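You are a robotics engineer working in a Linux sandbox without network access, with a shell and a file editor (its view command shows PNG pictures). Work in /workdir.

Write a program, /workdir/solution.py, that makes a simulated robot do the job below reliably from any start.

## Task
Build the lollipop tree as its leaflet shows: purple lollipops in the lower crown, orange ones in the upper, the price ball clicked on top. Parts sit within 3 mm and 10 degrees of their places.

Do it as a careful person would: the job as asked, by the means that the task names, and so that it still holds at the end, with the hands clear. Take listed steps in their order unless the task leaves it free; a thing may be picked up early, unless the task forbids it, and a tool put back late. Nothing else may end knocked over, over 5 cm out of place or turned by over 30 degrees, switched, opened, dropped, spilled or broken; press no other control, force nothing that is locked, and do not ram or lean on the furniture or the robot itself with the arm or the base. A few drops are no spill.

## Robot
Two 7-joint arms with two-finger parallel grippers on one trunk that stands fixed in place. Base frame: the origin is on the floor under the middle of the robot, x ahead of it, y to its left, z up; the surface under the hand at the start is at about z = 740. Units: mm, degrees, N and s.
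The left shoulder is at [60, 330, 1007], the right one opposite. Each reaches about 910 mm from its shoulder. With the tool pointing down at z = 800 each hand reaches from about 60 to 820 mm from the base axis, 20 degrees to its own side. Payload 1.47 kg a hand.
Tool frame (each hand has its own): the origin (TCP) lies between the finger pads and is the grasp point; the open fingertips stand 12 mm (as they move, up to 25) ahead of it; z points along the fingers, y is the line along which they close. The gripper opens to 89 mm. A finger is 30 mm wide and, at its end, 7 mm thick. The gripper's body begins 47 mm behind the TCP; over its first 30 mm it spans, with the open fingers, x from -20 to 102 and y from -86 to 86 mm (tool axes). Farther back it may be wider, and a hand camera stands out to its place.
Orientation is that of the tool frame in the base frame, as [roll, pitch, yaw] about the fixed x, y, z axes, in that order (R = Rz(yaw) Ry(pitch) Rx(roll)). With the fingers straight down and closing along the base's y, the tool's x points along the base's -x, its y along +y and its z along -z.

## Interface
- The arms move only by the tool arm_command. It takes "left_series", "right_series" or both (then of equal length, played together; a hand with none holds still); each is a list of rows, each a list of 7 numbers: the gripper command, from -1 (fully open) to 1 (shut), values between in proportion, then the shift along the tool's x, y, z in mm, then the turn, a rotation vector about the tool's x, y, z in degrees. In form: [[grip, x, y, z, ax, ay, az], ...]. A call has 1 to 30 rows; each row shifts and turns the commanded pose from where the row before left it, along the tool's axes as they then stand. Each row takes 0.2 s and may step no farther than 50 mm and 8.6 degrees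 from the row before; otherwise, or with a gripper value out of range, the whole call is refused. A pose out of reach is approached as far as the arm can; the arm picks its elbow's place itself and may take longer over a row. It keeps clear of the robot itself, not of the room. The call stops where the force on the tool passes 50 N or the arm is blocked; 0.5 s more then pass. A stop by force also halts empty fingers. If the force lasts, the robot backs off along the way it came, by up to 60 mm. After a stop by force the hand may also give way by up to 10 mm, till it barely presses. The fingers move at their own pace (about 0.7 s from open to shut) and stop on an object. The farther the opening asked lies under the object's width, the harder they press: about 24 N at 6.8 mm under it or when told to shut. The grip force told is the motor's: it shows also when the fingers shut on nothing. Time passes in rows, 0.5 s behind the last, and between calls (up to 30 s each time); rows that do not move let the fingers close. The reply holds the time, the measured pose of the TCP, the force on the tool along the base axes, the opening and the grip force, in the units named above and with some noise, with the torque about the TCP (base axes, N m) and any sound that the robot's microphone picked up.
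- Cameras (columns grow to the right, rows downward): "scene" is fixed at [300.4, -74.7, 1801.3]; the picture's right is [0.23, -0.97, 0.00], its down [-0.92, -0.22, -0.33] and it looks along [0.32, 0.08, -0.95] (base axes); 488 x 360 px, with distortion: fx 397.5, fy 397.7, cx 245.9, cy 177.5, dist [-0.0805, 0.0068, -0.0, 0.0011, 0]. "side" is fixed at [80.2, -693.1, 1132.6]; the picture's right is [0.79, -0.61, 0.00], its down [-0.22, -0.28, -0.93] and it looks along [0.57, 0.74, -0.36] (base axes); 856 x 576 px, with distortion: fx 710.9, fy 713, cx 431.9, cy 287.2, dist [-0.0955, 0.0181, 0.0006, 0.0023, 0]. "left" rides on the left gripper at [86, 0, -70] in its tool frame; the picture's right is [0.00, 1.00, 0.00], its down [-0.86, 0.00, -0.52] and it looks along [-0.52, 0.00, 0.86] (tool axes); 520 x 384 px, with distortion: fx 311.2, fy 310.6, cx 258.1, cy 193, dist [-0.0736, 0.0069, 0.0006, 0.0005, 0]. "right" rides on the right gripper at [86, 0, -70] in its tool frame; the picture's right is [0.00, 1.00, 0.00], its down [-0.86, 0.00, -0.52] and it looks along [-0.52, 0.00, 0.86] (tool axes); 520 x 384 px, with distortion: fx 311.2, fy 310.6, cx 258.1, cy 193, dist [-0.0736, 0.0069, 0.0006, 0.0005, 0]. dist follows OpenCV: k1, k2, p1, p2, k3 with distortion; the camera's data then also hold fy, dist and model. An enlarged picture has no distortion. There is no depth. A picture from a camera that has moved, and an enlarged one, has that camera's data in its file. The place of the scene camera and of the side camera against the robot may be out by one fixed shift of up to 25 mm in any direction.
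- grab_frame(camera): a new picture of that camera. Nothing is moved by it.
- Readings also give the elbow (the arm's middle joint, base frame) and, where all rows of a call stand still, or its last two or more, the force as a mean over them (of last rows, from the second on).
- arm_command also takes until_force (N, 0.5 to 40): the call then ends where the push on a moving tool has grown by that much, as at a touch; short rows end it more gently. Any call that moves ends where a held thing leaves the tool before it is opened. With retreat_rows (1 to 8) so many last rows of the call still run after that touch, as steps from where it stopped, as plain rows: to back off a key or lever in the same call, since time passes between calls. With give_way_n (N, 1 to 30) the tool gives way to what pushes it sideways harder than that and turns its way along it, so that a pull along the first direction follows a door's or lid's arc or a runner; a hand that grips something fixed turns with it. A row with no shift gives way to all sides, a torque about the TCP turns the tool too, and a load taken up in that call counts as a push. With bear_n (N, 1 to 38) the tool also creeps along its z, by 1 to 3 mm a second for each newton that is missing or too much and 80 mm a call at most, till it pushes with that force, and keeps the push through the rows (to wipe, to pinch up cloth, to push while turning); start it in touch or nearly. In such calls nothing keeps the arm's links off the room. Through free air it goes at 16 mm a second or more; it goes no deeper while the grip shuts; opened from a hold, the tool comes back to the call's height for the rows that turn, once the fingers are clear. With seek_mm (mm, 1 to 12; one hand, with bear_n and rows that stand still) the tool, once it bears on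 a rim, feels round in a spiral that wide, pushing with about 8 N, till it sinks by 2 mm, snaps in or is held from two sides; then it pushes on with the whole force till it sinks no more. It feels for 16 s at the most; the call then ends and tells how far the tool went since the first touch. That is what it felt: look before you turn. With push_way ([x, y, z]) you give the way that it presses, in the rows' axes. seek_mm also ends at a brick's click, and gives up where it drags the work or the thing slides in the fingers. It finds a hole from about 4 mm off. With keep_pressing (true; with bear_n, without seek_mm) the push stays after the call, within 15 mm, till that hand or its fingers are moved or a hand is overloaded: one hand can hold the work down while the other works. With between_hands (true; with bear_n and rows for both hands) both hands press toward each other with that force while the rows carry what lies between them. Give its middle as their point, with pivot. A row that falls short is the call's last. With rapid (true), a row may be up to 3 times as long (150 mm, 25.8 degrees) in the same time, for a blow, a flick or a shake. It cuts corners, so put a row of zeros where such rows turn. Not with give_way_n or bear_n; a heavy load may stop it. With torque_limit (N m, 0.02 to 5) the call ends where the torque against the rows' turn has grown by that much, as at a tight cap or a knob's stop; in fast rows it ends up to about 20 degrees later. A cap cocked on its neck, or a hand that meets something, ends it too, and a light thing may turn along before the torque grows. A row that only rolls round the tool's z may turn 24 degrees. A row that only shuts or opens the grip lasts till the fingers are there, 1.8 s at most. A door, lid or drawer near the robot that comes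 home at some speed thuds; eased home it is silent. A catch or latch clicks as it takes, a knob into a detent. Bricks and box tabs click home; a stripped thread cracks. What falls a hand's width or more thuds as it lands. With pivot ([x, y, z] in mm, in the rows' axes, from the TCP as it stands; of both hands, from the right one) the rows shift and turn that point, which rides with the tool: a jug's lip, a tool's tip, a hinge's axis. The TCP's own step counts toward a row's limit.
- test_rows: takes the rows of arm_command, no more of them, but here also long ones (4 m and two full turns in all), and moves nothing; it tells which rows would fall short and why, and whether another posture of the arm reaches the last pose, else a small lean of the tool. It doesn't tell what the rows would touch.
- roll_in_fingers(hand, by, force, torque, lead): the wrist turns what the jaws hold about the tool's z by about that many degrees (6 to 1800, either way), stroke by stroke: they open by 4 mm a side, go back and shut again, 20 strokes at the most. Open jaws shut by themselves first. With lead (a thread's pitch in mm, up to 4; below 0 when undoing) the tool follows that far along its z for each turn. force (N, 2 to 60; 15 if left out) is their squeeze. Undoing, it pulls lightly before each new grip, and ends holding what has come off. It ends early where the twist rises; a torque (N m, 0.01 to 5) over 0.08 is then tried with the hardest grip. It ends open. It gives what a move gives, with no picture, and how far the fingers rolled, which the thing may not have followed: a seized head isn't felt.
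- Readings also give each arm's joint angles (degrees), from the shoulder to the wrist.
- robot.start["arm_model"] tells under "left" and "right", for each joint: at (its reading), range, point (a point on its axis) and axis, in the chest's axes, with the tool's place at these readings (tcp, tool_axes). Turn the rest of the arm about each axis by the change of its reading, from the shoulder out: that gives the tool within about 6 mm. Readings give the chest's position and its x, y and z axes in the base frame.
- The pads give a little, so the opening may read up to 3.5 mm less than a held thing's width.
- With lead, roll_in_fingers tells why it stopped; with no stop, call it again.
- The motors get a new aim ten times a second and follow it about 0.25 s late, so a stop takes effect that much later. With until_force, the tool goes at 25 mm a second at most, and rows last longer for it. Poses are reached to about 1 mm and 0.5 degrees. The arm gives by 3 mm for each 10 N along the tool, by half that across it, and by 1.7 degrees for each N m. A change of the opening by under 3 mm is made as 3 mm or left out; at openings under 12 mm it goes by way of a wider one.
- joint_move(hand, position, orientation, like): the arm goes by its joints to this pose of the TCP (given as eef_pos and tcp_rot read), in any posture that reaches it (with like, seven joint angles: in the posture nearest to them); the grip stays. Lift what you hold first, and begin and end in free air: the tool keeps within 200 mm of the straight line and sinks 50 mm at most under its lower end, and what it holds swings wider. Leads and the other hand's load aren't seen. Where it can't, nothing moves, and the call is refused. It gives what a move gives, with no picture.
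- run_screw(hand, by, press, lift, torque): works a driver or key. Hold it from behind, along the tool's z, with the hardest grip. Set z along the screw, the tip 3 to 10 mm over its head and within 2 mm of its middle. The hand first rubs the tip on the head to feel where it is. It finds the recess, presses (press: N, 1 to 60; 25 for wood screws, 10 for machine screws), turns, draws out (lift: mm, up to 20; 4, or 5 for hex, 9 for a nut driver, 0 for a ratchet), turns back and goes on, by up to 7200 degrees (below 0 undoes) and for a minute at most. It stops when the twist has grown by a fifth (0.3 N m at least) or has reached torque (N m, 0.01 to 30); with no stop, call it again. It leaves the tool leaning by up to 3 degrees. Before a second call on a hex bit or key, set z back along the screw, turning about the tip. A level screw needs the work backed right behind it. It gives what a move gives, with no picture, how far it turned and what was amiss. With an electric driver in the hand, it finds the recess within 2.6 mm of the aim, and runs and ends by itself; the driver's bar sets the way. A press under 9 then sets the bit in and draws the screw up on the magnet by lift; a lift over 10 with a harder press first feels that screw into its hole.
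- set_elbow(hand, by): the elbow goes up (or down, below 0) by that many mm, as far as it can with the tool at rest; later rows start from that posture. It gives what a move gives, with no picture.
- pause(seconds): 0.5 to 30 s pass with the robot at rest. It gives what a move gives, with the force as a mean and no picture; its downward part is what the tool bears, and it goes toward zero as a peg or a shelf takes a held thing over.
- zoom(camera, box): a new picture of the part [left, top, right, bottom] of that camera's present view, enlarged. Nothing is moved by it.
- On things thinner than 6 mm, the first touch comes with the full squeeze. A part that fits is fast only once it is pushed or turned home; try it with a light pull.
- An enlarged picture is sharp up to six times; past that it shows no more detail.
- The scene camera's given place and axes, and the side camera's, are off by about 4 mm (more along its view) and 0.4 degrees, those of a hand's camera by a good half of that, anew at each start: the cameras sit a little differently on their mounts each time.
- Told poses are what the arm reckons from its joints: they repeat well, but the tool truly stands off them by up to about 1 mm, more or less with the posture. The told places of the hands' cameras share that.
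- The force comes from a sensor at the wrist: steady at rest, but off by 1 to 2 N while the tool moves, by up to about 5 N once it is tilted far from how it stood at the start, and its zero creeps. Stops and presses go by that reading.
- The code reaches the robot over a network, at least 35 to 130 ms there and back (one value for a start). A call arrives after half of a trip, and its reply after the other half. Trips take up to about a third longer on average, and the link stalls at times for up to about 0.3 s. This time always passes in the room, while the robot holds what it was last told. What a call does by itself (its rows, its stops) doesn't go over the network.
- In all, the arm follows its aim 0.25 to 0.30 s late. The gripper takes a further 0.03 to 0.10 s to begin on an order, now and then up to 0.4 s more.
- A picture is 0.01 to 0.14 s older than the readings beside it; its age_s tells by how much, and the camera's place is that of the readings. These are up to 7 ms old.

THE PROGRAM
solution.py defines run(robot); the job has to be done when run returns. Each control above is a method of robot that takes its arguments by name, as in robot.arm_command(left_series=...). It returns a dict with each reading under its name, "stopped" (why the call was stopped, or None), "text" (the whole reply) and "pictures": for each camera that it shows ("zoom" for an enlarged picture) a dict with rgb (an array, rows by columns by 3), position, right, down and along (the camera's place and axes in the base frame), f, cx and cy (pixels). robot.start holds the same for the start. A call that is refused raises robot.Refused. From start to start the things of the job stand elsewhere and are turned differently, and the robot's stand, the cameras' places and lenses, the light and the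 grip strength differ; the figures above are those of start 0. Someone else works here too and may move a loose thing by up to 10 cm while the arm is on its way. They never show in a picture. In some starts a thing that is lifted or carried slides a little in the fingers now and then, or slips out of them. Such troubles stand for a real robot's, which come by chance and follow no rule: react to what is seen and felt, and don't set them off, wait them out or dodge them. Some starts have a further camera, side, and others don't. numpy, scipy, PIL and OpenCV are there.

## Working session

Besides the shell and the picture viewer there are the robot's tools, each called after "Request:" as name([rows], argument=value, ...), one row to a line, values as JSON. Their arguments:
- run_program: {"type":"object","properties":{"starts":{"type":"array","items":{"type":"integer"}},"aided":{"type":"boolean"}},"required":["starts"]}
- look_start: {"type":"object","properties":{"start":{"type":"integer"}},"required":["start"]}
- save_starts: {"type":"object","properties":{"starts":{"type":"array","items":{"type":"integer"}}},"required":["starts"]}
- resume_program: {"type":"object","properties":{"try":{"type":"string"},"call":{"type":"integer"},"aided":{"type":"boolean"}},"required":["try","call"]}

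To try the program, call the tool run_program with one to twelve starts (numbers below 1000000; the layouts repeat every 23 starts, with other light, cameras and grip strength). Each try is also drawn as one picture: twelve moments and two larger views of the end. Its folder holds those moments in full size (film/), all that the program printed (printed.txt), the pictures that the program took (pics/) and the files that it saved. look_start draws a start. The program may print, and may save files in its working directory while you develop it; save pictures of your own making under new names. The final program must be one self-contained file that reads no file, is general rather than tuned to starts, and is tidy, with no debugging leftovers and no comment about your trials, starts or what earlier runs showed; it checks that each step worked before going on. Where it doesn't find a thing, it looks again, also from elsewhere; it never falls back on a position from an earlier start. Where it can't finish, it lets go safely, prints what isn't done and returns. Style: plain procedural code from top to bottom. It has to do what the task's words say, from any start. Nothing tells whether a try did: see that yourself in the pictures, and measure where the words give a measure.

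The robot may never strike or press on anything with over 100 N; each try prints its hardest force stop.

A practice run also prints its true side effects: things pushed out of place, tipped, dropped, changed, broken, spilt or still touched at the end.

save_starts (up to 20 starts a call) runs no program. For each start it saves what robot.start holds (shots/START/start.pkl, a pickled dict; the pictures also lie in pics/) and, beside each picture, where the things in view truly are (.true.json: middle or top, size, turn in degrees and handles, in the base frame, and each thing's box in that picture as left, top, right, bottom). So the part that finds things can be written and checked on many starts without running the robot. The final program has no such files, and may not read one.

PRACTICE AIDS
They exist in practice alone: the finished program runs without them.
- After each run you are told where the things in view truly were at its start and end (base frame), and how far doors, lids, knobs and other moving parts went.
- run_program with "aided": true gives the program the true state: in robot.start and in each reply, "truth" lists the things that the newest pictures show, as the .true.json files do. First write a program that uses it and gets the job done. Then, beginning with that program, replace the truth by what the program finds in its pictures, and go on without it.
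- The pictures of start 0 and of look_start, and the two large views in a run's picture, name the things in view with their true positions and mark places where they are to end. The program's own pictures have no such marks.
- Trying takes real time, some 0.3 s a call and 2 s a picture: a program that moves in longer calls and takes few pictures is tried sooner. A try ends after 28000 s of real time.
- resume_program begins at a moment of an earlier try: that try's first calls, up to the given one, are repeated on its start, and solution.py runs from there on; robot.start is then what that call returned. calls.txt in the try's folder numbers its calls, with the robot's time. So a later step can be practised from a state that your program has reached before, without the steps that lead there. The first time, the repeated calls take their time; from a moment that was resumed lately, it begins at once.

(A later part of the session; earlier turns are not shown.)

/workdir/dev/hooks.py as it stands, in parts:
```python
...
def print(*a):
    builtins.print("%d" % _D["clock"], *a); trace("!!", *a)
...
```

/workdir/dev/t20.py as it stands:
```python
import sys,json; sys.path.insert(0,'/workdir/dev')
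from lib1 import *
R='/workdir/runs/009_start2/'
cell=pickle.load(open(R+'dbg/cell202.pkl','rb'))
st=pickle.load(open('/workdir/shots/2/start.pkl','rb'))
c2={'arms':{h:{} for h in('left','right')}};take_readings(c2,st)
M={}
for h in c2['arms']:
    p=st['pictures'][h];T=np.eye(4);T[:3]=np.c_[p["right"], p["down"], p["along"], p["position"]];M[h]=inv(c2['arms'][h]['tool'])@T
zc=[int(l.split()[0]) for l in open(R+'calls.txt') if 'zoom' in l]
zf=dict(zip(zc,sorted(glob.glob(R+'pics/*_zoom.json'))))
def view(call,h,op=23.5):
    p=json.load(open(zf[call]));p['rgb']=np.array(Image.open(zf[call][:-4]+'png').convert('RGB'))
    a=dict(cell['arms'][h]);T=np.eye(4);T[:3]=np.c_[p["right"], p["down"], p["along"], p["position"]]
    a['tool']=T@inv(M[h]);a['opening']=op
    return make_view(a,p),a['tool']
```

```bash
cd /workdir && cat src/70_planning.py
```

```text
# ---------------------------------------------------------------- planning holds
# A hold is a part's pose in the tool's frame. A plan pairs a hold with a way to take the part from
# where it lies and a way to bring it to a goal: a seat on the tree, or a handier place on the table.

def body_holds(kind, grip, width, extent):
    """Holds on one body of a part, a sphere or a cylinder: (holds, costs, group numbers)."""
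    if extent:
        downs = [16, 24] if kind in CROWN_OF else [1, 5, 10, 16, extent - 10]
        ranges = [span(180, 12)[1:], [0], span(180, 18 if width < 20 else 12)[1:], downs, [-8, 0, 8], [4 + width / 8]]
    else:
        skews = span(60, 20) if kind in CROWN_OF else span(30, 30)
        ranges = [span(180, 7.5)[1:], skews, span(180, 12)[1:], [0], [-8, 0, 8],
                  np.array([0.25, 0.32, 0.4]) * width]
    slant, skew, spin, down, across, depth = grid(*ranges)
    pad = shift(across, 0, tip_reach(width) - depth) @ turn("y", slant) @ turn("x", 180 + skew) @ shift(0, 0, down)
    line = place(pad, np.linspace([0, 0, 0], [0, 0, -extent], 30))
    inside = np.minimum(15.5 - np.abs(line[..., 0]), 19.5 - np.abs(line[..., 2] + 19.5 - tip_reach(width)))
    if extent:
        costs = (13 / (extent * (inside > 0).mean(1) + 0.1)) ** 2 + 12 / width
    else:
        costs = (8 / inside[:, 0]) ** 2 + np.abs(skew) / 10
    groups = np.arange(len(slant)) // np.prod([len(values) for values in ranges[3:]])
    return pad @ turn("z", spin) @ inv(grip), costs, groups


def hold_tables(cell, kind):
    """For each body of a part: the tool's poses in the part's frame, their costs and groups, and the width."""
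    if kind not in cell["holds"]:
        cell["holds"][kind] = []
        for grip, width, extent in SHAPES[kind]["grips"]:
            holds, costs, groups = body_holds(kind, grip, width, extent)
            copies = turn("z", range(0, 360, 72)) if length(grip[:2, 3]) else [np.eye(4)]
            for copy in copies:
                cell["holds"][kind].append((copy @ inv(holds), costs, groups, width))
    return cell["holds"][kind]


def approach(tools):
    """The poses on the way down to each tool pose: the hover, a point straight above it, and the pose."""
    return np.stack([shift(0, 0, 62) @ tools @ shift(0, 0, -40), shift(0, 0, 32) @ tools, tools], 1)


def lowest_point(tools, opening):
    """How far the hand stays over the table."""
    tips = np.transpose(grid([-16, 16], [-opening / 2 - 7, opening / 2 + 7], [25.0], [0]))
    knuckles = np.c_[finger_joints(opening), [12] * 4]
    spheres = np.r_[tips, knuckles, knuckles * [1, -1, 1, 1], HAND_SPHERES + [0, 0, 0, 6]]
    return (tools[:, 2, :3] @ spheres[:, :3].T - spheres[:, 3]).min(1) + tools[:, 2, 3] - TABLE


def tightness(gap, ample):
    return 4 * ramp(gap, ample, 0) ** 2


def grasps(cell, part, extra=()):
    """The clear grasps of a part, the best of each group: rows of (cost, width, opening), and tool poses."""
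    kind, solids, own = part["kind"], obstacles(cell, [part])[1:] + list(extra), solids_of([part])
    rows, poses = [np.zeros((0, 3))], [np.zeros((0, 4, 4))]
    pose = frame(part["pose"][:3, 3], part["pose"][:3, 2]) if kind in ROUND else part["pose"]
    for relative, hold_costs, groups, width in hold_tables(cell, kind):
        downward = np.flatnonzero(relative[:, :3, 2] @ pose[2, :3] < -0.1)
        tools = pose @ relative[downward]
        for opening in (width + 12, width + 6):
            floor = lowest_point(tools, opening)
            keep = np.flatnonzero(floor > 1.2)
            room = hand_gap(solids, tools[keep], opening)
            for lift, jaws, near in ((0, opening, own), (0, width, solids), (7, opening, solids + own),
                                     (16, opening, solids + own), (32, opening, solids + own)):
                keep, room = keep[room > 0.8], room[room > 0.8]
                room = np.minimum(room, hand_gap(near, shift(0, 0, lift) @ tools[keep], jaws))
            keep, room = keep[room > 0.8], room[room > 0.8]
            costs = hold_costs[downward[keep]] + tightness(room, 6) + tightness(floor[keep], 3)
            order = np.argsort(costs)
            order = order[np.unique(groups[downward[keep[order]]], return_index=True)[1]]
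            order = order[hand_gap(solids, approach(tools[keep[order]])[:, 0], opening) > 5]
            rows.append(np.column_stack(np.broadcast_arrays(costs[order], width, opening)))
            poses.append(tools[keep[order]])
            roomy = np.isin(groups[downward], groups[downward[keep[room > 3]]])
            downward, tools = downward[~roomy], tools[~roomy]
    return np.concatenate(rows), np.concatenate(poses)


def seats_for(cell, kind):
    if kind in SEAT_HEIGHT:
        return [cell["stand"]["pose"] @ shift(0, 0, SEAT_HEIGHT[kind])]
    crown = seated(cell, CROWN_OF[kind])[0]
    return crown["pose"] @ tube_frames(crown["kind"]) @ shift(0, 0, STICK_LENGTH - TUBE_DEPTH)


def seat_of(cell, part):
    return min(seats_for(cell, part["kind"]), key=lambda seat: length(seat[:3, 3] - part["pose"][:3, 3]))


def next_seat(cell, kind):
    """The pose in which the next part of this kind is built in: the free one farthest from the robot."""
    taken = [seat_of(cell, part) for part in seated(cell, kind)]
    free = [seat for seat in seats_for(cell, kind) if not any(np.allclose(seat, other) for other in taken)]
    return max(free, key=lambda seat: length(seat[:2, 3]))


def nose_of(kind):
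    """Where a part's leading end lies on its z axis, and how far it travels from first touch to its seat."""
    if kind in CROWN_OF:
        return -STICK_LENGTH, TUBE_DEPTH
    nose = -NECK_LENGTH if kind == "price ball" else 0.0
    return nose, POST_TOP - SEAT_HEIGHT[kind] - nose


def blindness(kind, hold, width):
    """A cost for how poorly the hand's own camera can measure a part in this hold."""
    eye, fingers = np.array(CAMERA_PLACE), finger_solids(width)
    if kind in CROWN_OF:
        stick = place(hold, [[0, 0, -STICK_LENGTH], [0, 0, 25 - STICK_LENGTH]])
        unseen = hidden(eye, stick, fingers + [sphere(hold[:3, 3], HEAD_RADIUS)], 1) | ~in_sight(np.eye(4), stick)
        return 3 * unseen.sum() + 2.5 * ramp(abs(unit(stick[0] - eye) @ hold[:3, 2]), 0.6, 0.1)
    if kind in TUBES:
        return 6 * ramp(hidden(eye, corners_of(kind, hold)[::5], fingers, 0).mean(), 0.25, 0.75)
    return 2 * ramp(angle_between(hold[:3, 2], eye), 45, 70) * (kind == "spacer")


def plan_seating(cell, arm, part, hold, width, seat):
    """The best way into a seat with this hold: (cost, posture at the hover, the part's last pose), or None."""
    kind = part["kind"]
    nose, depth = nose_of(kind)
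    if width < 10:
        return None
    goals = seat @ turn("z", range(0, 360, 8 if kind in ROUND else 72))
    lifts = np.r_[depth + 35, np.linspace(depth + ENTRY_GAP, 0, int(depth / 16) + 2)]
    paths = goals[:, None] @ shift(0, 0, lifts) @ inv(hold)
    solids = obstacles(cell, [part])
    room = hand_gap(solids, paths[:, -1], width + RELEASE_GAP)
    room[room > 1.5] = hand_gap(solids, paths[room > 1.5], width + RELEASE_GAP).min(1)
    goals, paths, costs = goals[room > 1.5], paths[room > 1.5], 1.5 * tightness(room[room > 1.5], 8)
    mouth = place(seat, [[0, 0, nose + depth + 2]])
    costs += 3 * (1 - in_sight(paths[:, 1], mouth + turned([(25, -20), (25, 10)], 4)).mean(-1))
    if kind in CROWN_OF:
        sightlines = mouth + np.linspace(0.06, 0.9, 24)[:, None] * (place(paths[:, 1], [CAMERA_PLACE]) - mouth)
        costs += 2.0 * (gaps(solids, sightlines, 0).min(1, initial=9) < 2)
    for cost, number, joints in best_postures(cell, arm, paths[:, [0, -1]], costs, solids):
        return cost + blindness(kind, hold, width), joints, goals[number]
    return None


def plan_laying(cell, arm, part, hold, width, spots):
    """The best way to lay a part down with this hold, given (poses, costs); returns like plan_seating."""
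    goals, costs = spots
    fall = np.maximum(1 - lowest_point(goals @ inv(hold), width + 6), 0)
    goals, costs = (shift(0, 0, fall) @ goals)[fall < 15], (costs + fall / 2)[fall < 15]
    paths, solids = approach(goals @ inv(hold)), obstacles(cell, [part])
    keep = np.flatnonzero(hand_gap(solids[1:], paths, width + RELEASE_GAP).min(1) > 4)
    for cost, number, joints in best_postures(cell, arm, paths[keep][:, [0, -1]], costs[keep], solids):
        return cost, joints, goals[keep[number]]
    return None


def plan_pressing(cell, arm, part, hold, width, seat):
    """The cost of pushing a part that is already on its way into the seat home with this hold, or None."""
    tools = shift(*(seat[:3, 3] - part["pose"][:3, 3])[:, None] * np.linspace(0, 1, 6)) @ part["pose"] @ inv(hold)
    room = hand_gap(obstacles(cell, [part]), tools, width + RELEASE_GAP).min()
    return (1 + tightness(room, 8),) if room > 1.5 and width > 10 else None


def plan_pick(cell, part, plan_onward, goal, arms, bound=np.inf, known=None):
    """The cheapest grasp whose hold also reaches the goal; `known` remembers the holds' onward costs."""
    rows, tools = grasps(cell, part)
    paths, solids, best, known = approach(tools), obstacles(cell, [part]), None, {} if known is None else known
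    axes = slice(2 if plan_onward is plan_seating and part["kind"] in ROUND else 0, 4)
    for arm in arms:
        near = np.flatnonzero(length(spot(tools, 0, 0, -250) - arm["shoulder"]) < 730)
        near = near[np.argsort(rows[near, 0])[:1500]]
        moving = 0.7 * ramp(length((paths[near, 0] - arm["tool"]) @ [100, 0, -100, 1]), 10, 40)
        options = best_postures(cell, arm, paths[near][:, [0, -1]], rows[near, 0] + moving, solids)
        for count, (cost, number, joints) in enumerate(options):
            if cost + 1 > bound or count > (60 if best else 200):
                break
            _, width, opening = rows[near[number]]
            hold = inv(tools[near[number]]) @ part["pose"]
            key = (arm["name"], *np.round(hold[:3, axes], 2).ravel())
            if key not in known:
                known[key] = plan_onward(cell, arm, part, hold, width, goal)
            if known[key] and cost + known[key][0] < bound:
                bound = cost + known[key][0]
                best = {"cost": bound, "arm": arm, "part": part, "joints": joints, "path": paths[near[number]],
                        "width": width, "opening": opening, "onward": plan_onward, "goal": goal}
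    return best


def plan_direct(cell, kind):
    """The best plan that takes a loose part of this kind straight to the next seat, or None."""
    seat, best, known = next_seat(cell, kind), None, {}
    for part in [part for part in loose_parts(cell) if part["kind"] == kind]:
        bias = 3 * part["tries"] - 4 * ramp(length(middle_of(part) - middle_of(cell["stand"])), 190, 110)
        bound = best["cost"] - bias if best else WORST_COST
        plan = plan_pick(cell, part, plan_seating, seat, cell["arms"].values(), min(bound, WORST_COST), known)
        best = dict(plan, cost=plan["cost"] + bias) if plan else best
    return best


def handy_spots(cell, part):
    """Poses on free stretches of the table, each with the cost of building the part in from there."""
    kind, (front, _, _, _) = part["kind"], cell["bounds"]
    points = np.transpose(grid(np.arange(front + 100, 700, 20), span(400, 20), [TABLE + 12]))
    merit = gaps(obstacles(cell, [part])[1:], points, 0, 110.0) - length(points[:, :2] - [380, 0]) / 15
    merit -= np.maximum(210 - length(points - middle_of(cell["stand"])), 0) / 2
    seat, poses, costs, known = next_seat(cell, kind), [], [], {}
    for _ in range(3):
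        point = points[np.argmax(merit)]
        merit[length(points - point) < 130] -= 25
        for rest in SHAPES[kind]["rests"]:
            centre = corners_of(kind, rest)
            centred = shift(*-(centre.min(0) + centre.max(0))[:2] / 2, 0) @ rest
            for pose in shift(*point[:2], 0) @ turn("z", range(0, 360, 45 if abs(rest[2, 2]) < 0.9 else 360)) @ centred:
                plan = plan_pick(cell, dict(part, pose=pose), plan_seating, seat, cell["arms"].values(), WORST_COST, known)
                spins = pose @ turn("z", range(0, 360, 72 if kind in TUBES and abs(rest[2, 2]) < 0.9 else 12))
                poses.append(spins)
                costs.append(np.full(len(spins), plan["cost"] if plan else 2 * WORST_COST))
    return np.concatenate(poses), np.concatenate(costs)


def plan_relocation(cell, parts):
    """A plan that lays one of the parts down in a handier place, or None."""
    for part in sorted(parts, key=lambda part: part["tries"]):
        if len(grasps(cell, part)[0]):
            plan = plan_pick(cell, part, plan_laying, handy_spots(cell, part), cell["arms"].values())
            if plan:
                return plan
    return None
```

```bash
cd /workdir && cat src/80_steps.py src/90_run.py
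```

```text
# ---------------------------------------------------------------- taking and laying down

def confirm(cell, arm, part):
    """Measures a loose part from close by, and its neighbours with it."""
    kind = part["kind"]
    view = look(cell, arm, corners_of(kind, part["pose"]), 20)
    found = [match(view, kind, part["pose"][None], lying_spread(kind), others(cell, part))]
    if found[0][1] < 0.7:
        found.append(match_lying(view, kind, middle_of(part), others(cell, part)))
    pose, share = max(found, key=lambda entry: entry[1])
    trace("confirm", kind, share, pose[:3, 3] - part["pose"][:3, 3], view=view, show=[(kind, pose)])  # dev
    if share < 0.45:
        lose(cell, part, "isn't where it was")
    part["pose"] = pose
    for other in loose_parts(cell):
        if other is not part and in_picture(view, corners_of(other["kind"], other["pose"])).all():
            pose, share = fit([view], other["kind"], other["pose"], lying_spread(other["kind"]), others(cell, other))
            other["pose"] = pose if share > 0.7 else other["pose"]


def measure_hold(cell, arm):
    """Finds how the load truly sits in the fingers, searching ever wider; tells whether it was made out."""
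    kind, tool, pose = arm["load"]["kind"], arm["tool"], arm["tool"] @ arm["hold"]
    for border, slides, enough in ((16, (0, 5), 0.55), (60, (0, 5, 14), 0.4)):
        view = look(cell, arm, corners_of(kind, pose), border)
        found = [match_held(view, kind, pose, tool, slide) for slide in slides]
        best, share = found[np.argmax([evidence([view], kind, one) for one, _ in found] - 0.7 * np.array(slides))]
        trace("hold", share, (inv(tool) @ best)[:3, 3] - arm["hold"][:3, 3], angle_between(best[:3, 2], pose[:3, 2]), view=view, show=[(kind, best)], prior=pose, tool=tool)  # dev
        if share > enough:
            arm["hold"] = inv(tool) @ best
            return True
    return False


def close_on(cell, plan):
    """Goes down from the hover and grips the part."""
    arm, part = plan["arm"], plan["part"]
    hover, above, grasp = plan["path"]
    trace("pick", describe(plan))  # dev
    set_opening(cell, arm, plan["opening"])
    glide(cell, arm, [(hover, 20), (above, 15)])
    reply = glide(cell, arm, [(shift(0, 0, 22) @ grasp, 5), (shift(0, 0, 4) @ grasp, 2.5), (grasp, 1.3)], until_force=5)
    if reply["stopped"] and length(arm["tool"][:3, 3] - grasp[:3, 3]) > 3:
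        glide(cell, arm, [(above, 10), (hover, 20)])
        raise RuntimeError("the fingers met something beside the %s" % part["kind"])
    set_opening(cell, arm, 0)
    if not max(plan["width"] - 5, 0.4) < arm["opening"] < plan["width"] + 4:
        let_go(cell, arm, plan["opening"], [above, hover])
        raise RuntimeError("the fingers didn't close on the %s" % part["kind"])
    arm.update({"load": part, "hold": inv(arm["tool"]) @ part["pose"], "held width": plan["width"]})


def pick(cell, plan):
    """Hovers over the part, looks again, then grips and lifts it."""
    arm, part = plan["arm"], plan["part"]
    part["tries"] += 1
    park(cell, other_arm(cell, arm))
    for _ in range(3):
        set_opening(cell, arm, 60)
        travel(cell, arm, plan["joints"])
        confirm(cell, arm, part)
        plan = plan_pick(cell, part, plan["onward"], plan["goal"], [arm])
        if plan is None:
            break
        if np.abs(plan["joints"] - arm["joints"]).max() < 25:
            hover, above, grasp = plan["path"]
            close_on(cell, plan)
            glide(cell, arm, [(shift(0, 0, 6) @ grasp, 3), (above, 9), (hover, 18)])
            measure_hold(cell, arm)
            return
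    raise RuntimeError("the %s can't be gripped as planned" % part["kind"])


def let_go(cell, arm, opening, way_out):
    if arm["load"]:
        arm["load"]["pose"], arm["load"] = arm["tool"] @ arm["hold"], None
    set_opening(cell, arm, opening)
    glide(cell, arm, zip(way_out, (8, 18)))


def lay_down(cell, arm, spots):
    """Sets the load down gently on the table."""
    part, width = arm["load"], arm["held width"]
    plan = plan_laying(cell, arm, part, arm["hold"], width, spots)
    if plan is None:
        raise RuntimeError("there is no place to lay the %s down" % part["kind"])
    travel(cell, arm, plan[1])
    hover, above, tool = approach((plan[2] @ inv(arm["hold"]))[None])[0]
    trace("lay", plan[0], plan[2][:3, 3])  # dev
    glide(cell, arm, [(above, 15)])
    glide(cell, arm, [(shift(0, 0, 12) @ tool, 4), (tool, 1.2)], until_force=4)
    let_go(cell, arm, width + RELEASE_GAP, [above, hover])
    set_opening(cell, arm, 60)
    confirm(cell, arm, part)


# ---------------------------------------------------------------- building in

def views_at_tree(cell, arm, kind, pose):
    """Enlarged views of a part at the tree by both cameras, each set true on a crown or the stand.

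    There are none if neither camera sees the tree where it is known to stand.
    """
    crowns = seated(cell, "narrow crown") + seated(cell, "wide crown")
    anchors = sorted(crowns, key=lambda crown: crown["kind"] != CROWN_OF.get(kind)) + [cell["stand"]]
    focus = place(cell["stand"]["pose"], turned([(10, 100), (10, POST_TOP)], 4))
    focus = np.r_[corners_of(anchors[0]["kind"], anchors[0]["pose"]) if crowns else focus, corners_of(kind, pose)]
    views, anchored = [], False
    for viewer in (arm, other_arm(cell, arm)):
        view = look(cell, viewer, focus)
        if viewer is not arm:
            view["fingers"] += moved(arm["tool"], finger_solids(arm["opening"])) + arm_solids(arm, arm["joints"])[:-1]
        for anchor in anchors:
            blockers = others(cell, anchor) + moved(pose, SHAPES[kind]["solids"])
            spread = SEATED_SPREAD[:3] + [0.05] * 3 if anchor is cell["stand"] else SEATED_SPREAD
            seen, share = fit([view], anchor["kind"], anchor["pose"], spread, blockers)
            trace(" anchor", viewer["name"], anchor["kind"], share, seen[:3, 3] - anchor["pose"][:3, 3], angle_between(seen[:3, 0], anchor["pose"][:3, 0]), view=view, show=[(anchor["kind"], seen, blockers)])  # dev
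            if share > 0.5:
                view["camera"], anchored = anchor["pose"] @ inv(seen) @ view["camera"], True
                break
        if share > 0.5 or viewer is arm:
            views.append(view)
    return views if anchored else []


def sight_load(cell, arm):
    """The load's pose as it is seen against the tree, or None if the tree isn't seen."""
    kind, pose = arm["load"]["kind"], arm["tool"] @ arm["hold"]
    views = views_at_tree(cell, arm, kind, pose)
    if not views:
        return None
    pose = views[0]["camera"] @ inv(views[0]["told"] @ arm["mount"]) @ pose
    seen, share = fit(views, kind, pose, [1.2, 1.2, 1.2, 1, 1, 1], others(cell, None), reach=2.5, pool=max)
    trace(" sight", share, spot(seen, 0, 0, nose_of(kind)[0]) - spot(pose, 0, 0, nose_of(kind)[0]), angle_between(seen[:3, 2], pose[:3, 2]), angle_between(seen[:3, 0], pose[:3, 0]), view=views, show=[(kind, seen, others(cell, None))], prior=pose)  # dev
    return seen if share > 0.45 else pose


def sight_seat(cell, arm, kind, seat):
    """The pose of a part that sits in the seat or part of the way in, or None if none is seen there."""
    nose, depth = nose_of(kind)
    views, blockers = views_at_tree(cell, arm, kind, seat), others(cell, None)
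    if not views:
        return None
    pivot, lean = [0, 0, nose + 10], 4.0 if kind in CROWN_OF else 0.5
    poses = variants(seat, seat @ shift(*pivot), [0], [0], np.arange(0, depth, 1.5), span(1.5 * lean, 2) * (lean > 1),
                     span(1.5 * lean, 2) * (lean > 1), span(36 * (kind not in ROUND), 4))
    home = poses[length(spot(poses, *pivot) - spot(seat, *pivot)) < 1]
    found = [fit(views, kind, pose, [0.5, 0.5, 1, lean, lean, 3], blockers, seat, pivot=pivot, pool=max)
             for pose in (seat, best_match(views, kind, home), best_match(views, kind, poses))]
    pose, share = found[np.argmax([evidence(views, kind, one, blockers) for one, _ in found] - np.array([0, 2, 12]))]
    trace(" seat seen", share, spot(inv(seat) @ pose, *pivot) - pivot, angle_between(pose[:3, 2], seat[:3, 2]), view=views, show=[(kind, pose, blockers)], prior=seat)  # dev
    return pose if share > 0.45 else None


def before_seat(pose, seat, kind):
    """The pose right before the seat; a round part is turned about its axis as little as may be."""
    if kind in ROUND:
        seat = frame(seat[:3, 3], seat[:3, 2], pose[:3, 0])
    return seat @ shift(0, 0, nose_of(kind)[1] + ENTRY_GAP)


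def line_up(cell, arm, seat):
    """Brings the load right before its seat, by sight; returns its pose there, or None."""
    kind = arm["load"]["kind"]
    ends = [[0, 0, nose_of(kind)[0]], [0, 0, nose_of(kind)[0] + 40]]
    for _ in range(5):
        pose = sight_load(cell, arm)
        if pose is None:
            break
        goal, hold = before_seat(pose, seat, kind), inv(arm["tool"]) @ pose
        miss = length(place(goal, ends) - place(pose, ends)).max()
        trace(" miss", spot(inv(goal) @ pose, *ends[0]) - ends[0], miss)  # dev
        glide(cell, arm, [(goal @ inv(pose) @ arm["aim"], 6)])
        if miss < 1.5:
            return arm["tool"] @ hold
        measure_hold(cell, arm)
    return None


def push_in(cell, arm, pose, seat):
    """Slides the load along its seat's axis, slowly at the mouth and at the end, till it bears.

    Returns how far it then stands out of its seat.
    """
    kind, hold = arm["load"]["kind"], inv(arm["tool"]) @ pose
    depth, out = nose_of(kind)[1], (inv(seat) @ pose)[2, 3]
    if kind in CROWN_OF:
        legs = [(5, [(depth - 6, 1.3), (4, 2.5), (-6, 1.0)])]
    elif kind == "price ball":
        legs = [(30, [(depth - 3, 1.5), (-13, 1.0)])]
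    else:
        legs = [(8, [(depth - 29, 1.8)]), (15, [(6, 3.5), (-6, 1.3)])]
    start = shift(*-out * seat[:3, 2]) @ arm["aim"]
    for force, stretches in legs:
        way = [(shift(*to * seat[:3, 2]) @ start, step) for to, step in stretches if to < out]
        if way and glide(cell, arm, way, until_force=force)["stopped"]:
            break
    trace(" pushed", (inv(seat) @ arm["tool"] @ hold)[:3, 3], arm["force"])  # dev
    if length(arm["aim"][:3, 3] - arm["tool"][:3, 3]) > 1:
        glide(cell, arm, [(arm["tool"], 3)])
    before = arm["hold"]
    measure_hold(cell, arm)
    slid = arm["tool"][:3, :3] @ (arm["hold"] - before)[:3, 3]
    return (inv(seat) @ arm["tool"] @ hold)[2, 3] + slid @ seat[:3, 2]


def press_home(cell, part, seat):
    """Grips a part that stands proud of its seat and pushes it in; returns the arm that did."""
    plan = plan_pick(cell, part, plan_pressing, seat, cell["arms"].values())
    if plan is None:
        raise RuntimeError("the %s can't be pressed home" % part["kind"])
    arm, (hover, above, _) = plan["arm"], plan["path"]
    park(cell, other_arm(cell, arm))
    travel(cell, arm, plan["joints"])
    close_on(cell, plan)
    push_in(cell, arm, part["pose"], seat)
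    let_go(cell, arm, plan["width"] + RELEASE_GAP, [above, hover])
    return arm


def check_seat(cell, arm, part, seat):
    """Looks whether the part sits in the seat, and presses it home if it stands proud."""
    for presses_left in (2, 1, 0):
        cell["parts"] = [other for other in cell["parts"] if other is not part]
        pose = sight_seat(cell, arm, part["kind"], seat)
        if pose is None:
            return False
        part.update(pose=pose, seated=True)
        cell["parts"].append(part)
        if (inv(seat) @ pose)[2, 3] < 2.2 or not presses_left:
            return True
        arm = press_home(cell, part, seat)


def build_in(cell, arm):
    """Takes the load to the next seat and puts it in; tells whether the hold allowed that."""
    part, width = arm["load"], arm["held width"]
    kind = part["kind"]
    depth, nudges = nose_of(kind)[1], [0, 0, 1, -1, 2]
    for _ in range(9):
        plan = plan_seating(cell, arm, part, arm["hold"], width, next_seat(cell, kind))
        if plan is None or not nudges:
            return False
        _, joints, seat = plan
        trace("seat", plan[0], joints)  # dev
        travel(cell, arm, joints)
        hover, planned = arm["aim"], arm["hold"]
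        if not measure_hold(cell, arm) and kind not in TUBES:
            return False
        if length((arm["hold"] - planned) @ [0, 0, -80, 1]) > 6:
            continue
        sightline = unit(spot(inv(seat) @ arm["tool"], *CAMERA_PLACE) * [1, 1, 0])
        nudge = shift(*2.5 * nudges[0] * sightline) if kind in ROUND else turn("z", 18 * nudges[0])
        pose = line_up(cell, arm, seat @ nudge)
        if pose is None:
            glide(cell, arm, [(hover, 10)])
            sight_stand(cell, other_arm(cell, arm))
            park(cell, other_arm(cell, arm))
            continue
        entry = arm["aim"]
        out = push_in(cell, arm, pose, seat)
        trace(" out", out)  # dev
        if -4 < out < (3 if kind in ROUND else depth - 31):
            let_go(cell, arm, width + RELEASE_GAP, [shift(*24 * seat[:3, 2]) @ arm["aim"], hover])
            found = check_seat(cell, arm, part, seat)
            trace_truth(cell, part, seat)  # dev
            if not found:
                lose(cell, part, "isn't seen in its seat")
            return True
        nudges.pop(0)
        glide(cell, arm, [(entry, 4), (hover, 10)])
    return False


def recover(cell, kind):
    """Finds the parts that have gone missing: on the tree, if one was lost near it, or on the table."""
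    if cell["lost at"] is not None and length((cell["lost at"] - middle_of(cell["stand"]))[:2]) < 130:
        for arm in cell["arms"].values():
            if missing(cell, kind):
                sight_stand(cell, arm)
                check_seat(cell, arm, {"kind": kind, "tries": 0}, next_seat(cell, kind))
    find_parts(cell, STEPS)


def do_step(cell, kind):
    """Does the next thing toward building in a part of this kind."""
    arm = next((arm for arm in cell["arms"].values() if arm["load"]), None)
    if arm is None:
        parts = [part for part in loose_parts(cell) if part["kind"] == kind]
        if cell["lost at"] is not None or not parts:
            return recover(cell, kind)
        plan = plan_direct(cell, kind) or plan_relocation(cell, parts)
        if plan is None:
            trace("NOPLAN", kind, dump=cell)  # dev
            raise RuntimeError("no %s can be taken" % kind)
        trace("PLAN", kind, describe(plan), dump=cell)  # dev
        pick(cell, plan)
        arm = plan["arm"]
        if plan["onward"] is plan_laying:
            return lay_down(cell, arm, plan["goal"])
    if arm["load"]["kind"] != kind or not build_in(cell, arm):
        lay_down(cell, arm, handy_spots(cell, arm["load"]))


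# ---------------------------------------------------------------- the job

def new_cell(robot):
    """What is known at the start. Till the room has been seen, the arms stay close to the shoulders."""
    cell = {"robot": robot, "arms": {}, "room": wall_solids(200, 1000, -530, 530), "clutter": [], "parts": [],
            "stand": None, "lost at": None, "holds": {}}
    for hand in ("left", "right"):
        cell["arms"][hand] = {**arm_links(robot.start, hand), "name": hand, "mount": np.eye(4),
                              "table colour": None, "grip": -1.0, "load": None, "refused": [], "shunned": []}
    take_readings(cell, robot.start)
    for arm in cell["arms"].values():
        arm["aim"] = arm["tool"]
        choose_home(cell, arm)
    return cell


def steps_left(cell):
    return [kind for number, kind in enumerate(STEPS) if STEPS[:number].count(kind) >= len(seated(cell, kind))]


def run(robot):
    robot = dev_wrap(robot)  # dev
    cell = new_cell(robot)
    survey(cell)
    fewest, tries = len(STEPS), 0
    while steps_left(cell) and tries < 7:
        try:
            do_step(cell, steps_left(cell)[0])
        except RuntimeError as trouble:
            print(trouble)
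        tries = 0 if len(steps_left(cell)) < fewest else tries + 1
        fewest = min(fewest, len(steps_left(cell)))
    for arm in cell["arms"].values():
        park(cell, arm)
    trace_end(cell)  # dev
    print("left:", steps_left(cell))
```

```bash
cd /workdir && cat dev/lib2.py; echo ------; cat dev/t24.py; echo -----; cat dev/t21.py; echo ----; cat dev/one.py; ls runs; nproc; free -g
```

```text
import sys,json,os; sys.path.insert(0,'/workdir/dev')
from lib1 import *
_idx={}
def rundir(r): return glob.glob('/workdir/runs/%s'%r.replace(':','_start'))[0]+'/'
def rec(r,n):
    R=rundir(r)
    if R not in _idx:
        fs=sorted(glob.glob(R+'pics/*.json'),key=lambda f:int(f.split('/')[-1].split('_')[0]));fs=[f for f in fs if 'true' not in f];js=[json.load(open(f)) for f in fs]
        _idx[R]=(fs,np.array([j['position']+j['right']+[j['f'],j['cx'],j['cy']] for j in js]))
    d=pickle.load(open(R+'dbg/%d.pkl'%n,'rb'));fs,K=_idx[R]
    for v in d['views']:
        k=np.r_[v['told'][:3,3],v['told'][:3,0],v['lens'][0,0],v['lens'][:2,2]];e=np.abs(K-k).sum(1);i=np.argmin(e)
        if e[i]>1: print('no pic',n,e[i])
        rgb=np.array(Image.open(fs[i][:-4]+'png').convert('RGB'))
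        v['image']=cv2.GaussianBlur((rgb/v['colour']*TABLE_COLOUR).astype(np.float32),(0,0),.7)
    return d
def cellof(r,n): return pickle.load(open(rundir(r)+'dbg/cell%d.pkl'%n,'rb'))
if __name__=='__main__':
    ims=[]
    for a in sys.argv[1:]:
        if ':' in a: r=a;continue
        d=rec(r,int(a))
        for v in d['views']:
            im=u8(v['image'])
            for kind,pose,*bl in d['show']: draw(v,kind,pose,im,bl[0] if bl else ())
            cv2.putText(im,'%s %s %s'%(r,a,d['label']),(4,22),0,.7,(0,0,255),2);ims.append(im)
    sheet(ims,min(3,len(ims)) if len(ims)!=4 else 2,w=None if len(ims)<=6 else 440)
------
from lib2 import *
def holds(r,lab='hold'):
    for l in open(rundir(r)+'trace.txt'):
        w=l.split()
        if w[1]==lab: yield int(w[-1][1:]),float(w[2])
def truth_of(d,p):
    T=[t for t in d['truth'] if t['name']=='lollipop'];m=spot(p,0,0,-35.4)
    return np.array(min(T,key=lambda t:length(t['centre']-m))['centre'])-m
if __name__=='__main__':
  A=[]
  for r in sys.argv[1:]:
    for n,s in list(holds(r))[:90]:
        if s<.75: continue
        d=rec(r,n);k,p=d['show'][0];v=d['views'][0]
        if k not in CROWN_OF: continue
        eye=v['camera'][:3,3];ray=unit(p[:3,3]-eye);e=truth_of(d,p)@ray
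        if abs(e)>5: continue
        p=shift(*e*ray)@p
        P,N,o,c,px=edges_of(v,k,p,1.0,());z=place(inv(p),P)[:,2];m=(z>-13)&(c>.3)&(abs(o)<1)
        if m.sum()<20: continue
        ang=angle_between(ray,-p[:3,2])
        A+=[(ang,zz,oo,k[0]=='p') for zz,oo in zip(z[m],o[m])]
  A=np.array(A)
  for lo,hi in((0,35),(35,180)):
    for pu in (1,0):
      B=A[(A[:,0]>=lo)&(A[:,0]<hi)&(A[:,3]==pu)]
      print(lo,pu,' '.join('%d:%.2f(%d)'%(z,np.median(B[abs(B[:,1]-z)<1,2]),(abs(B[:,1]-z)<1).sum()) for z in range(-12,13,2) if (abs(B[:,1]-z)<1).sum()>5))
-----
from t20 import *
sets=[('left',-68,8,[212,216,218,221]),('left',-68,8,[239,241,242,245,255,265]),('left',-68,8,[288,291,292,295,305,315]),('left',60,-8,[338,341,345,365]),('right',-68,8,[394,397,410,422,426])]
rng=np.random.default_rng(0);ims=[]
k='purple lollipop';t0=time.time();n=0
for h,a,o,calls in sets:
    hold=shift(o,0,17)@turn('y',a)@turn('x',180); ref=None
    for c in calls:
        v,tool=view(c,h)
        if ref is None:
            p,s=match_held(v,k,tool@hold,tool,0);p,s=match_held(v,k,p,tool,0);ref=inv(tool)@p
        out=[]
        for i in range(7):
            d=rng.normal(size=3)*[1.5,.3,1.5]*(i>0);sw=rng.normal()*5*(i>3)
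            P=shift(*d)@shift(*ref[:3,3])@turn('y',sw)@shift(*-ref[:3,3])@ref
            p,s=max([match_held(v,k,tool@P,tool,q) for q in (0,5)],key=lambda e:evidence([v],k,e[0]));H=inv(tool)@p;n+=1
            ray=unit(ref[:3,3]-CAMERA_PLACE); tip=(inv(ref)@H@[0,0,-82.8,1])[:2]
            out.append("%.2f/%.1f/%.1f"%(s,(H[:3,3]-ref[:3,3])@ray,length(tip)))
            if i==0 and c in (216,241,341,345,422,426): ims.append(draw(v,k,p,txt=str(c)))
        print(c,*out)
sheet(ims,3);print((time.time()-t0)/n)
----
import sys,re
# one line per plan
a=int(sys.argv[2]) if len(sys.argv)>2 else 0; b=int(sys.argv[3]) if len(sys.argv)>3 else 1e9
out=''
for l in open('/workdir/runs/%s/trace.txt'%sys.argv[1].replace(':','_start')):
    t,r=l.rstrip().split(' ',1);c=int(t.split('/')[0])
    if not a<=c<=b: continue
    w=r.split()
    if w[0] in('PLAN','NOPLAN'): out+='\n'+t+' '+w[1][:3]+(' NOPLAN' if w[0]!='PLAN' else '')
    elif w[0]=='pick': out+=' '+re.sub(r' sk-?0| roll-?0| o\[.*\]| at| w24/36','',r[5:]).replace('  ',' ')
    elif w[0]=='hold' and float(w[1])<.55: out+=' h'+w[1][1:]+w[-1]
    elif w[0]=='confirm' and float(w[-5])<.7: out+=' cf'+w[-5][1:]+w[-1]
    elif w[0]=='seat' and w[1]!='seen': out+=' S'
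    elif w[0]=='seat': out+=' seen%s,%s,%.0fd%s'%(w[2][1:],w[5][:-1],float(w[6]),w[-1] if float(w[2])<.6 else '')
    elif w[0]=='miss': out+='.'
    elif w[0]=='out': out+=' out%.1f'%float(w[1])
    elif w[0]=='lay': out+=' LAID'
    elif w[0]=='TRUTH': out+=' T'+w[-1][:-1]
    elif w[0]=='REFUSED': out+=' REF'
    elif w[0]=='!!': out+=' !%d %s!'%(c,' '.join(w[1:])[-32:])
    elif w[0]=='<': out+=' <'+' '.join(w[2:])[:60]+'>'
print(out)
002_start0
003_start0
004_start0
006_start0
006_start1
006_start2
007_start1
007_start10
007_start11
007_start3
007_start4
007_start5
007_start6
007_start7
007_start8
007_start9
008_start2
009_start2
010_start2
011_start2
012_start0
012_start1
012_start2
012_start3
2
               total        used        free      shared  buff/cache   available
Mem:               3           0           3           0           0           3
Swap:              0           0           0
```

```bash
cd /workdir && for s in 0 1 2 3; do echo == $s; python3 dev/one.py 012:$s | cut -c1-220; done
```

```text
== 0

72/74 wid l c1.2 [649 484] w30/42 a-36 S.. out0.4 seen.89,0.4,0d T-0.0
121/106 spa l c1.3 [646 277] w25/37 a-36 S.. out-2.8 seen.97,0.3,0d T0.0
162/135 nar l c1.4 [412 48] w12/24 a4 S.. out0.0 seen.98,0.5,0d T0.0
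201/163 pri r c4.9 [ 777 -143] w35/47 a75 sk30 roll2 S REF.. <snap> out0.4 seen.00,0.6,0d T0.1
246/195 pur l c3.9 [699 152] a-82 S.. out0.1 seen.00,0.9,3d T-0.6
288/225 pur l c1.9 [354 410] a-68 S REF.. out1.4 seen.97,0.6,4d T-0.2
322/253 pur l c2.3 [756 362] a-67 S.. out1.1 seen.00,2.9,4d r PRESSING c2.4 [583 -46] a-30 seen.99,-0.6,4d T-0.7
390/296 pur r c2.2 [ 428 -341] a-68 S.. out1.2 seen.77,-0.1,4d T-0.6
424/323 pur r c1.9 [ 641 -377] a-68 S S..... S... out2.3 seen.00,1.9,3d T-1.1
485/387 ora r c2.0 [ 678 -132] a-68 S.. out0.7 seen.96,-0.9,4d T-1.3
519/415 ora l c1.9 [476 282] a-68 S.. out1.7 seen.00,1.5,4d T-1.5
558/445 ora l c2.0 [ 407 -142] a-75 S.. out2.3 seen.99,-0.7,3d T-0.4
593/473 ora r c10.6 [595 -79] w24/30 a90 S h.24#210 !619  to lay the orange lollipop down! !619  to lay the orange lollipop down! !619  to lay the orange lollipop down! !619  to lay the orange lollipop down! !619  to lay
== 1

71/65 wid l c1.3 [687 138] w30/42 a-48 S.. h.53#11 h.51#12 out-0.3 seen.88,0.1,0d T-0.0
120/98 spa l c1.4 [550 421] w25/37 a-48 S.. out1.3 seen.97,-0.1,0d T0.0
165/127 nar l c1.4 [ 363 -127] w12/24 a4 S.. out-0.8 seen.96,-0.2,0d T0.0
201/154 pri l c0.3 [ 444 -109] w35/47 a-8 S.. <snap> out-0.1 seen.99,-0.3,0d T0.1
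236/181 pur l c2.3 [444 -50] a-75 S S.. out0.1 seen.97,-1.0,3d T-0.8
271/211 pur r c1.5 [ 731 -161] a-68 S..... out-7.1 S.... out-5.5 S.... out-5.5 S S.... out28.9 S S... out28.0 LAID
397/339 pur l c2.4 [380 303] a-68 S... out2.2 seen.95,1.6,4d T-0.6
441/374 pur l c1.7 [661 116] a-68 S... out1.2 seen.00,4.0,4d r PRESSING c2.4 [ 574 -123] a-30 seen.98,0.5,4d T-0.3
512/421 pur l c6.2 [408 127] w24/30 a52 sk20 roll3 S.. h.43#230 h.43#231 out-1.5 seen.92,-1.1,6d T0.5
552/450 pur l c8.0 [753 303] w24/30 a-82 roll12 S REF REF REF REF REF !572 the left arm finds no clear way! S REF <stopped (left hand): the arm was blocked (forearm on somethi> !580 ded pose is now the measured one! S.. 
597/485 ora l c2.2 [407 168] a-75 S.. out1.4 seen.96,-0.8,4d T-1.0
630/512 ora r c1.7 [ 659 -206] a-68 S.. out3.4 S S.. out3.4 S S.. out3.3 S S... out28.6 S.. out28.6 LAID
742/604 ora r c1.6 [ 507 -466] a-68 S... out3.5 S S.. out3.6 S S.. out3.2 S S.. out3.2 S S.. out28.7 LAID
853/694 ora r c1.4 [ 622 -293] a-67 S.. out3.7 S S.. out3.8 S S.. out3.4 S S.. out28.8 S.. out28.7 LAID
958/777 ora l c1.3 [653 143] a-68 S.. out1.3 seen.72,-0.9,4d T-1.0
998/806 ora l c1.5 [481 139] a-67 S.. out-0.7 seen.94,-0.7,4d T0.1
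1032/834 ora r c1.5 [ 665 -242] a-68 S... out0.6 seen.93,-0.2,3d T-0.0
1075/867 ora l c7.9 [500 350] a75 sk-40 roll3 S... out24.0 S. h.23#501 h.23#502. h.30#506 h.32#507. h.53#511 h.51#512 out24.3 S. h.26#519 h.29#520. h.40#524 h.37#525. out-6.3 S. h.25#536 h.26#537. h.27#543 h.24#544. h.40
== 2

56/56 wid l c1.5 [672 219] w30/42 a-48 S.. out0.6 seen.88,0.4,0d T-0.0
101/85 spa l c1.4 [432 336] w25/37 a-48 S REF S.. out67.3 S.. out68.8 S.. out72.3 S REF..... S.. out73.8 S S..... S.. out73.8 LAID
263/223 spa l c1.4 [ 270 -240] w25/37 a-36 S.. out1.4 seen.99,0.3,0d T-0.1
301/251 nar !319 rown can't be gripped as planned!
319/259 nar !336 rown can't be gripped as planned!
336/265 nar !353 rown can't be gripped as planned!
353/271 nar !370 rown can't be gripped as planned!
370/277 nar !387 rown can't be gripped as planned!
387/283 nar !403 rown can't be gripped as planned!
403/289 nar !421 rown can't be gripped as planned! !427 ge lollipop', 'orange lollipop']!
== 3

72/76 wid l c1.2 [391 426] w30/42 a48 S.. out0.8 seen.82,0.2,0d T0.0
122/108 spa l c1.3 [883 479] w25/37 a-36 S.. out0.8 seen.93,0.3,0d T0.0
162/136 nar l c1.7 [748 140] w12/24 a-8 S.. out0.7 seen.97,0.4,0d T0.0
205/166 pri r c1.4 [ 849 -132] w35/47 a60 S REF.. out1.8 seen.99,1.6,0d T1.1
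246/197 pur r c1.7 [492  6] a-67 S.. out0.8 seen.99,-0.1,4d T-0.6
281/225 pur l c2.1 [637 572] a-67 S... out2.3 seen.96,2.8,3d l PRESSING c2.4 [673 228] a-30 seen.95,0.5,4d T-0.8
352/271 pur l c1.9 [ 495 -204] a-68 S.. out0.5 seen.86,0.6,4d T-0.2
386/298 pur l c2.6 [712 423] a-75 S S.. out-4.0 seen.00,-0.0,0d#122 T-23.8 !424  lollipop isn't seen in its seat! seen.02,-0.0,0d#125 seen.04,0.0,5d#128
442/344 pur l c2.2 [718 269] a45 S.. h.53#139 h.50#140 out-1.0 seen.93,-0.8,3d T-0.7
479/374 pur l c2.5 [802 391] a38 S.. out-1.4 seen.81,-0.2,3d T0.2
512/401 ora l c1.8 [465 191] a-68 S.. out0.1 seen.90,-0.3,3d T-1.1
552/429 ora r c4.5 [679 38] a-90 S.. out-0.4 seen.80,0.8,5d T-1.3
596/459 ora l c2.1 [470 626] a-75 S.. out1.9 seen.95,-0.5,4d T-0.6
632/487 ora l c2.1 [449 -99] a-75 S.. out2.8 seen.00,3.3,4d l PRESSING c2.1 [593 115] a0 roll-1 seen.82,0.1,4d T-0.1
694/526 ora l c2.2 [682 348] a-68 S.. out2.5 seen.93,-0.3,4d T-0.4 !736 left: []!
```

```bash
cd /workdir && awk -F/ '$1>=204 && $1<=247' runs/012_start3/trace.txt | cut -c1-200; ls runs/012_start3; sed -n '180,200p' runs/012_start3/calls.txt | cut -c1-300; cat runs/012_start3/printed.txt | head -30
```

```text
205/163  anchor left wide crown 0.95 [-0.2 -0.3 0.1] 0.03 #40
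205/164  anchor right wide crown 0.81 [2.1 1.4 0.7] 0.02 #41
205/164  seat seen 0.97 [0.6 0.4 0.4] 0.07 #42
205/166  TRUTH [622.0 161.0 853.0] 0 off [-3.2 1.2 0.0]
205/166 PLAN price ball r c2.1 at [ 848 -131] w35/47 a60 sk-0 o[ 0. 16.] roll-0
214/172 confirm price ball 0.99 [1.2 -1.5 -0.1] #43
214/172 pick r c1.4 at [ 849 -132] w35/47 a60 sk-0 o[ 0. 16.] roll-0
227/178 hold 1.00 [-0.7 1.0 1.0] 1.11 #44
227/178 seat 0.31 [16.0 50.3 17.5 62.9 51.8 63.6 81.0]
227/178 REFUSED right [12.9 55.4 -0.5 58.7 8.7 40.7 -17.4] [16.0 50.3 17.5 62.9 51.8 63.6 81.0]
232/181 hold 0.98 [-0.7 -0.6 -0.2] 0.40 #45
232/182  anchor right narrow crown 0.94 [-0.4 -0.3 0.2] 0.24 #46
232/183  anchor left narrow crown 0.95 [0.8 -2.7 0.7] 0.18 #47
232/183  sight 0.99 [0.1 -0.0 -0.2] 0.61 0.60 #48
232/183  miss [-0.4 1.8 28.9] 29.00
234/185 hold 0.99 [-0.1 0.0 0.1] 0.06 #49
234/186  anchor right narrow crown 0.93 [-0.2 -0.6 0.4] 0.24 #50
234/187  anchor left narrow crown 0.95 [0.8 -2.5 0.8] 0.22 #51
234/187  sight 0.99 [0.2 -0.2 -0.3] 0.61 0.58 #52
234/187  miss [-0.1 -0.3 0.5] 0.58
242/189  pushed [-0.9 -0.3 1.1] [-0.8 -2.3 14.4]
244/191 hold 1.00 [-0.2 0.0 -0.2] 0.86 #53
244/191  out 1.76
246/194  anchor right narrow crown 0.98 [-0.5 -0.4 0.2] 0.20 #54
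246/195  anchor left narrow crown 0.93 [0.6 -2.2 1.0] 0.18 #55
246/195  seat seen 0.99 [-0.6 -0.1 1.6] 0.29 #56
246/197  TRUTH [625.0 160.0 907.0] 0 off [0.7 -0.5 1.1]
246/197 PLAN purple lollipop r c2.4 at [493   6] w24/36 a-68 sk-0 o[ 8. 17.] roll-0
calls.txt
dbg
end_left.jpg
end_right.jpg
film
film.png
pics
printed.txt
solution.py
trace.txt
180 232.4 s joint_move
181 232.5 s zoom
182 232.6 s grab_frame
183 232.8 s zoom
184 234.6 s arm_command
185 234.7 s zoom
186 234.8 s grab_frame
187 235.0 s zoom
188 236.0 s arm_command
189 242.4 s arm_command
190 244.1 s arm_command
191 244.2 s zoom
192 245.3 s arm_command
193 246.9 s arm_command
194 247.0 s zoom
195 247.2 s zoom
196 247.6 s grab_frame
197 247.7 s grab_frame
198 250.0 s arm_command
199 251.1 s joint_move
200 252.9 s joint_move
424 the purple lollipop isn't seen in its seat
736 left: []
```

```bash
cd /workdir && for s in 0 1; do grep -A22 "PLAN price" runs/012_start$s/trace.txt | grep -E "pushed|snap|out|TRUTH|hold" | cut -c1-200; done; cat sumr.sh
```

```text
226/176 hold 0.99 [-0.1 -0.0 -0.4] 0.36 #45
231/179 hold 0.97 [-0.2 0.7 -0.3] 1.96 #46
233/183 hold 0.97 [-0.7 -0.2 -0.3] 0.47 #50
241/187   < arm_command  snap
241/187  pushed [0.0 0.1 0.7] [0.8 -6.0 19.8]
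243/189 hold 0.91 [0.4 -0.2 -0.3] 1.88 #54
243/189  out 0.43
220/163 hold 0.95 [0.2 -0.2 0.1] 0.27 #45
221/165 hold 0.96 [-0.2 -0.6 -0.1] 0.10 #46
223/169 hold 0.97 [-0.1 0.1 0.1] 0.09 #50
231/173   < arm_command  snap
231/173  pushed [2.6 0.3 -0.7] [-4.1 2.5 15.8]
233/175 hold 0.98 [-0.1 0.3 -0.6] 3.17 #54
233/175  out -0.13
236/181  TRUTH [575.0 -40.0 906.0] 0 off [-0.7 -0.5 0.1]
#!/bin/bash
# usage: sumr.sh 012_start2 [from clock] [to clock]: short trace
awk -F/ -v a=${2:-0} -v b=${3:-99999} '$1>=a && $1<=b' /workdir/runs/$1/trace.txt | grep -E "PLAN|!!|TRUTH| out |seat seen|REFUSED|  <" | sed 's/ lollipop//; s/sk-\?0 //; s/roll-\?0//' | cut -c1-130
```

```bash
cd /workdir && cat > solution.py <<'E'
import numpy as np
from scipy.spatial.transform import Rotation
def run(robot):
    s=robot.start
    R=Rotation.from_euler("xyz",s["right_tcp_rot"],degrees=True).as_matrix()
    def show(r):
        b=[t["centre"] for t in r.get("truth",[]) if "ball" in t["name"]]
        print(np.round(r["right_eef_pos"],1), r["right_contact_force"], (r["stopped"] or "")[:60], r.get("heard"), b)
    def down(d,step,**k):
        n=int(round(abs(d)/step)); w=R.T@np.array([0,0,-d/n])
        r=robot.arm_command(right_series=[[1.0]+w.tolist()+[0,0,0]]*n,**k); show(r); return r
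    show(s)
    down(9,1.5,until_force=30)
    for i in range(12):
        r=down(2,1,until_force=30)
        if r["right_contact_force"][2]>40: break
    down(-10,2)
E
```

```text
(no output)
```

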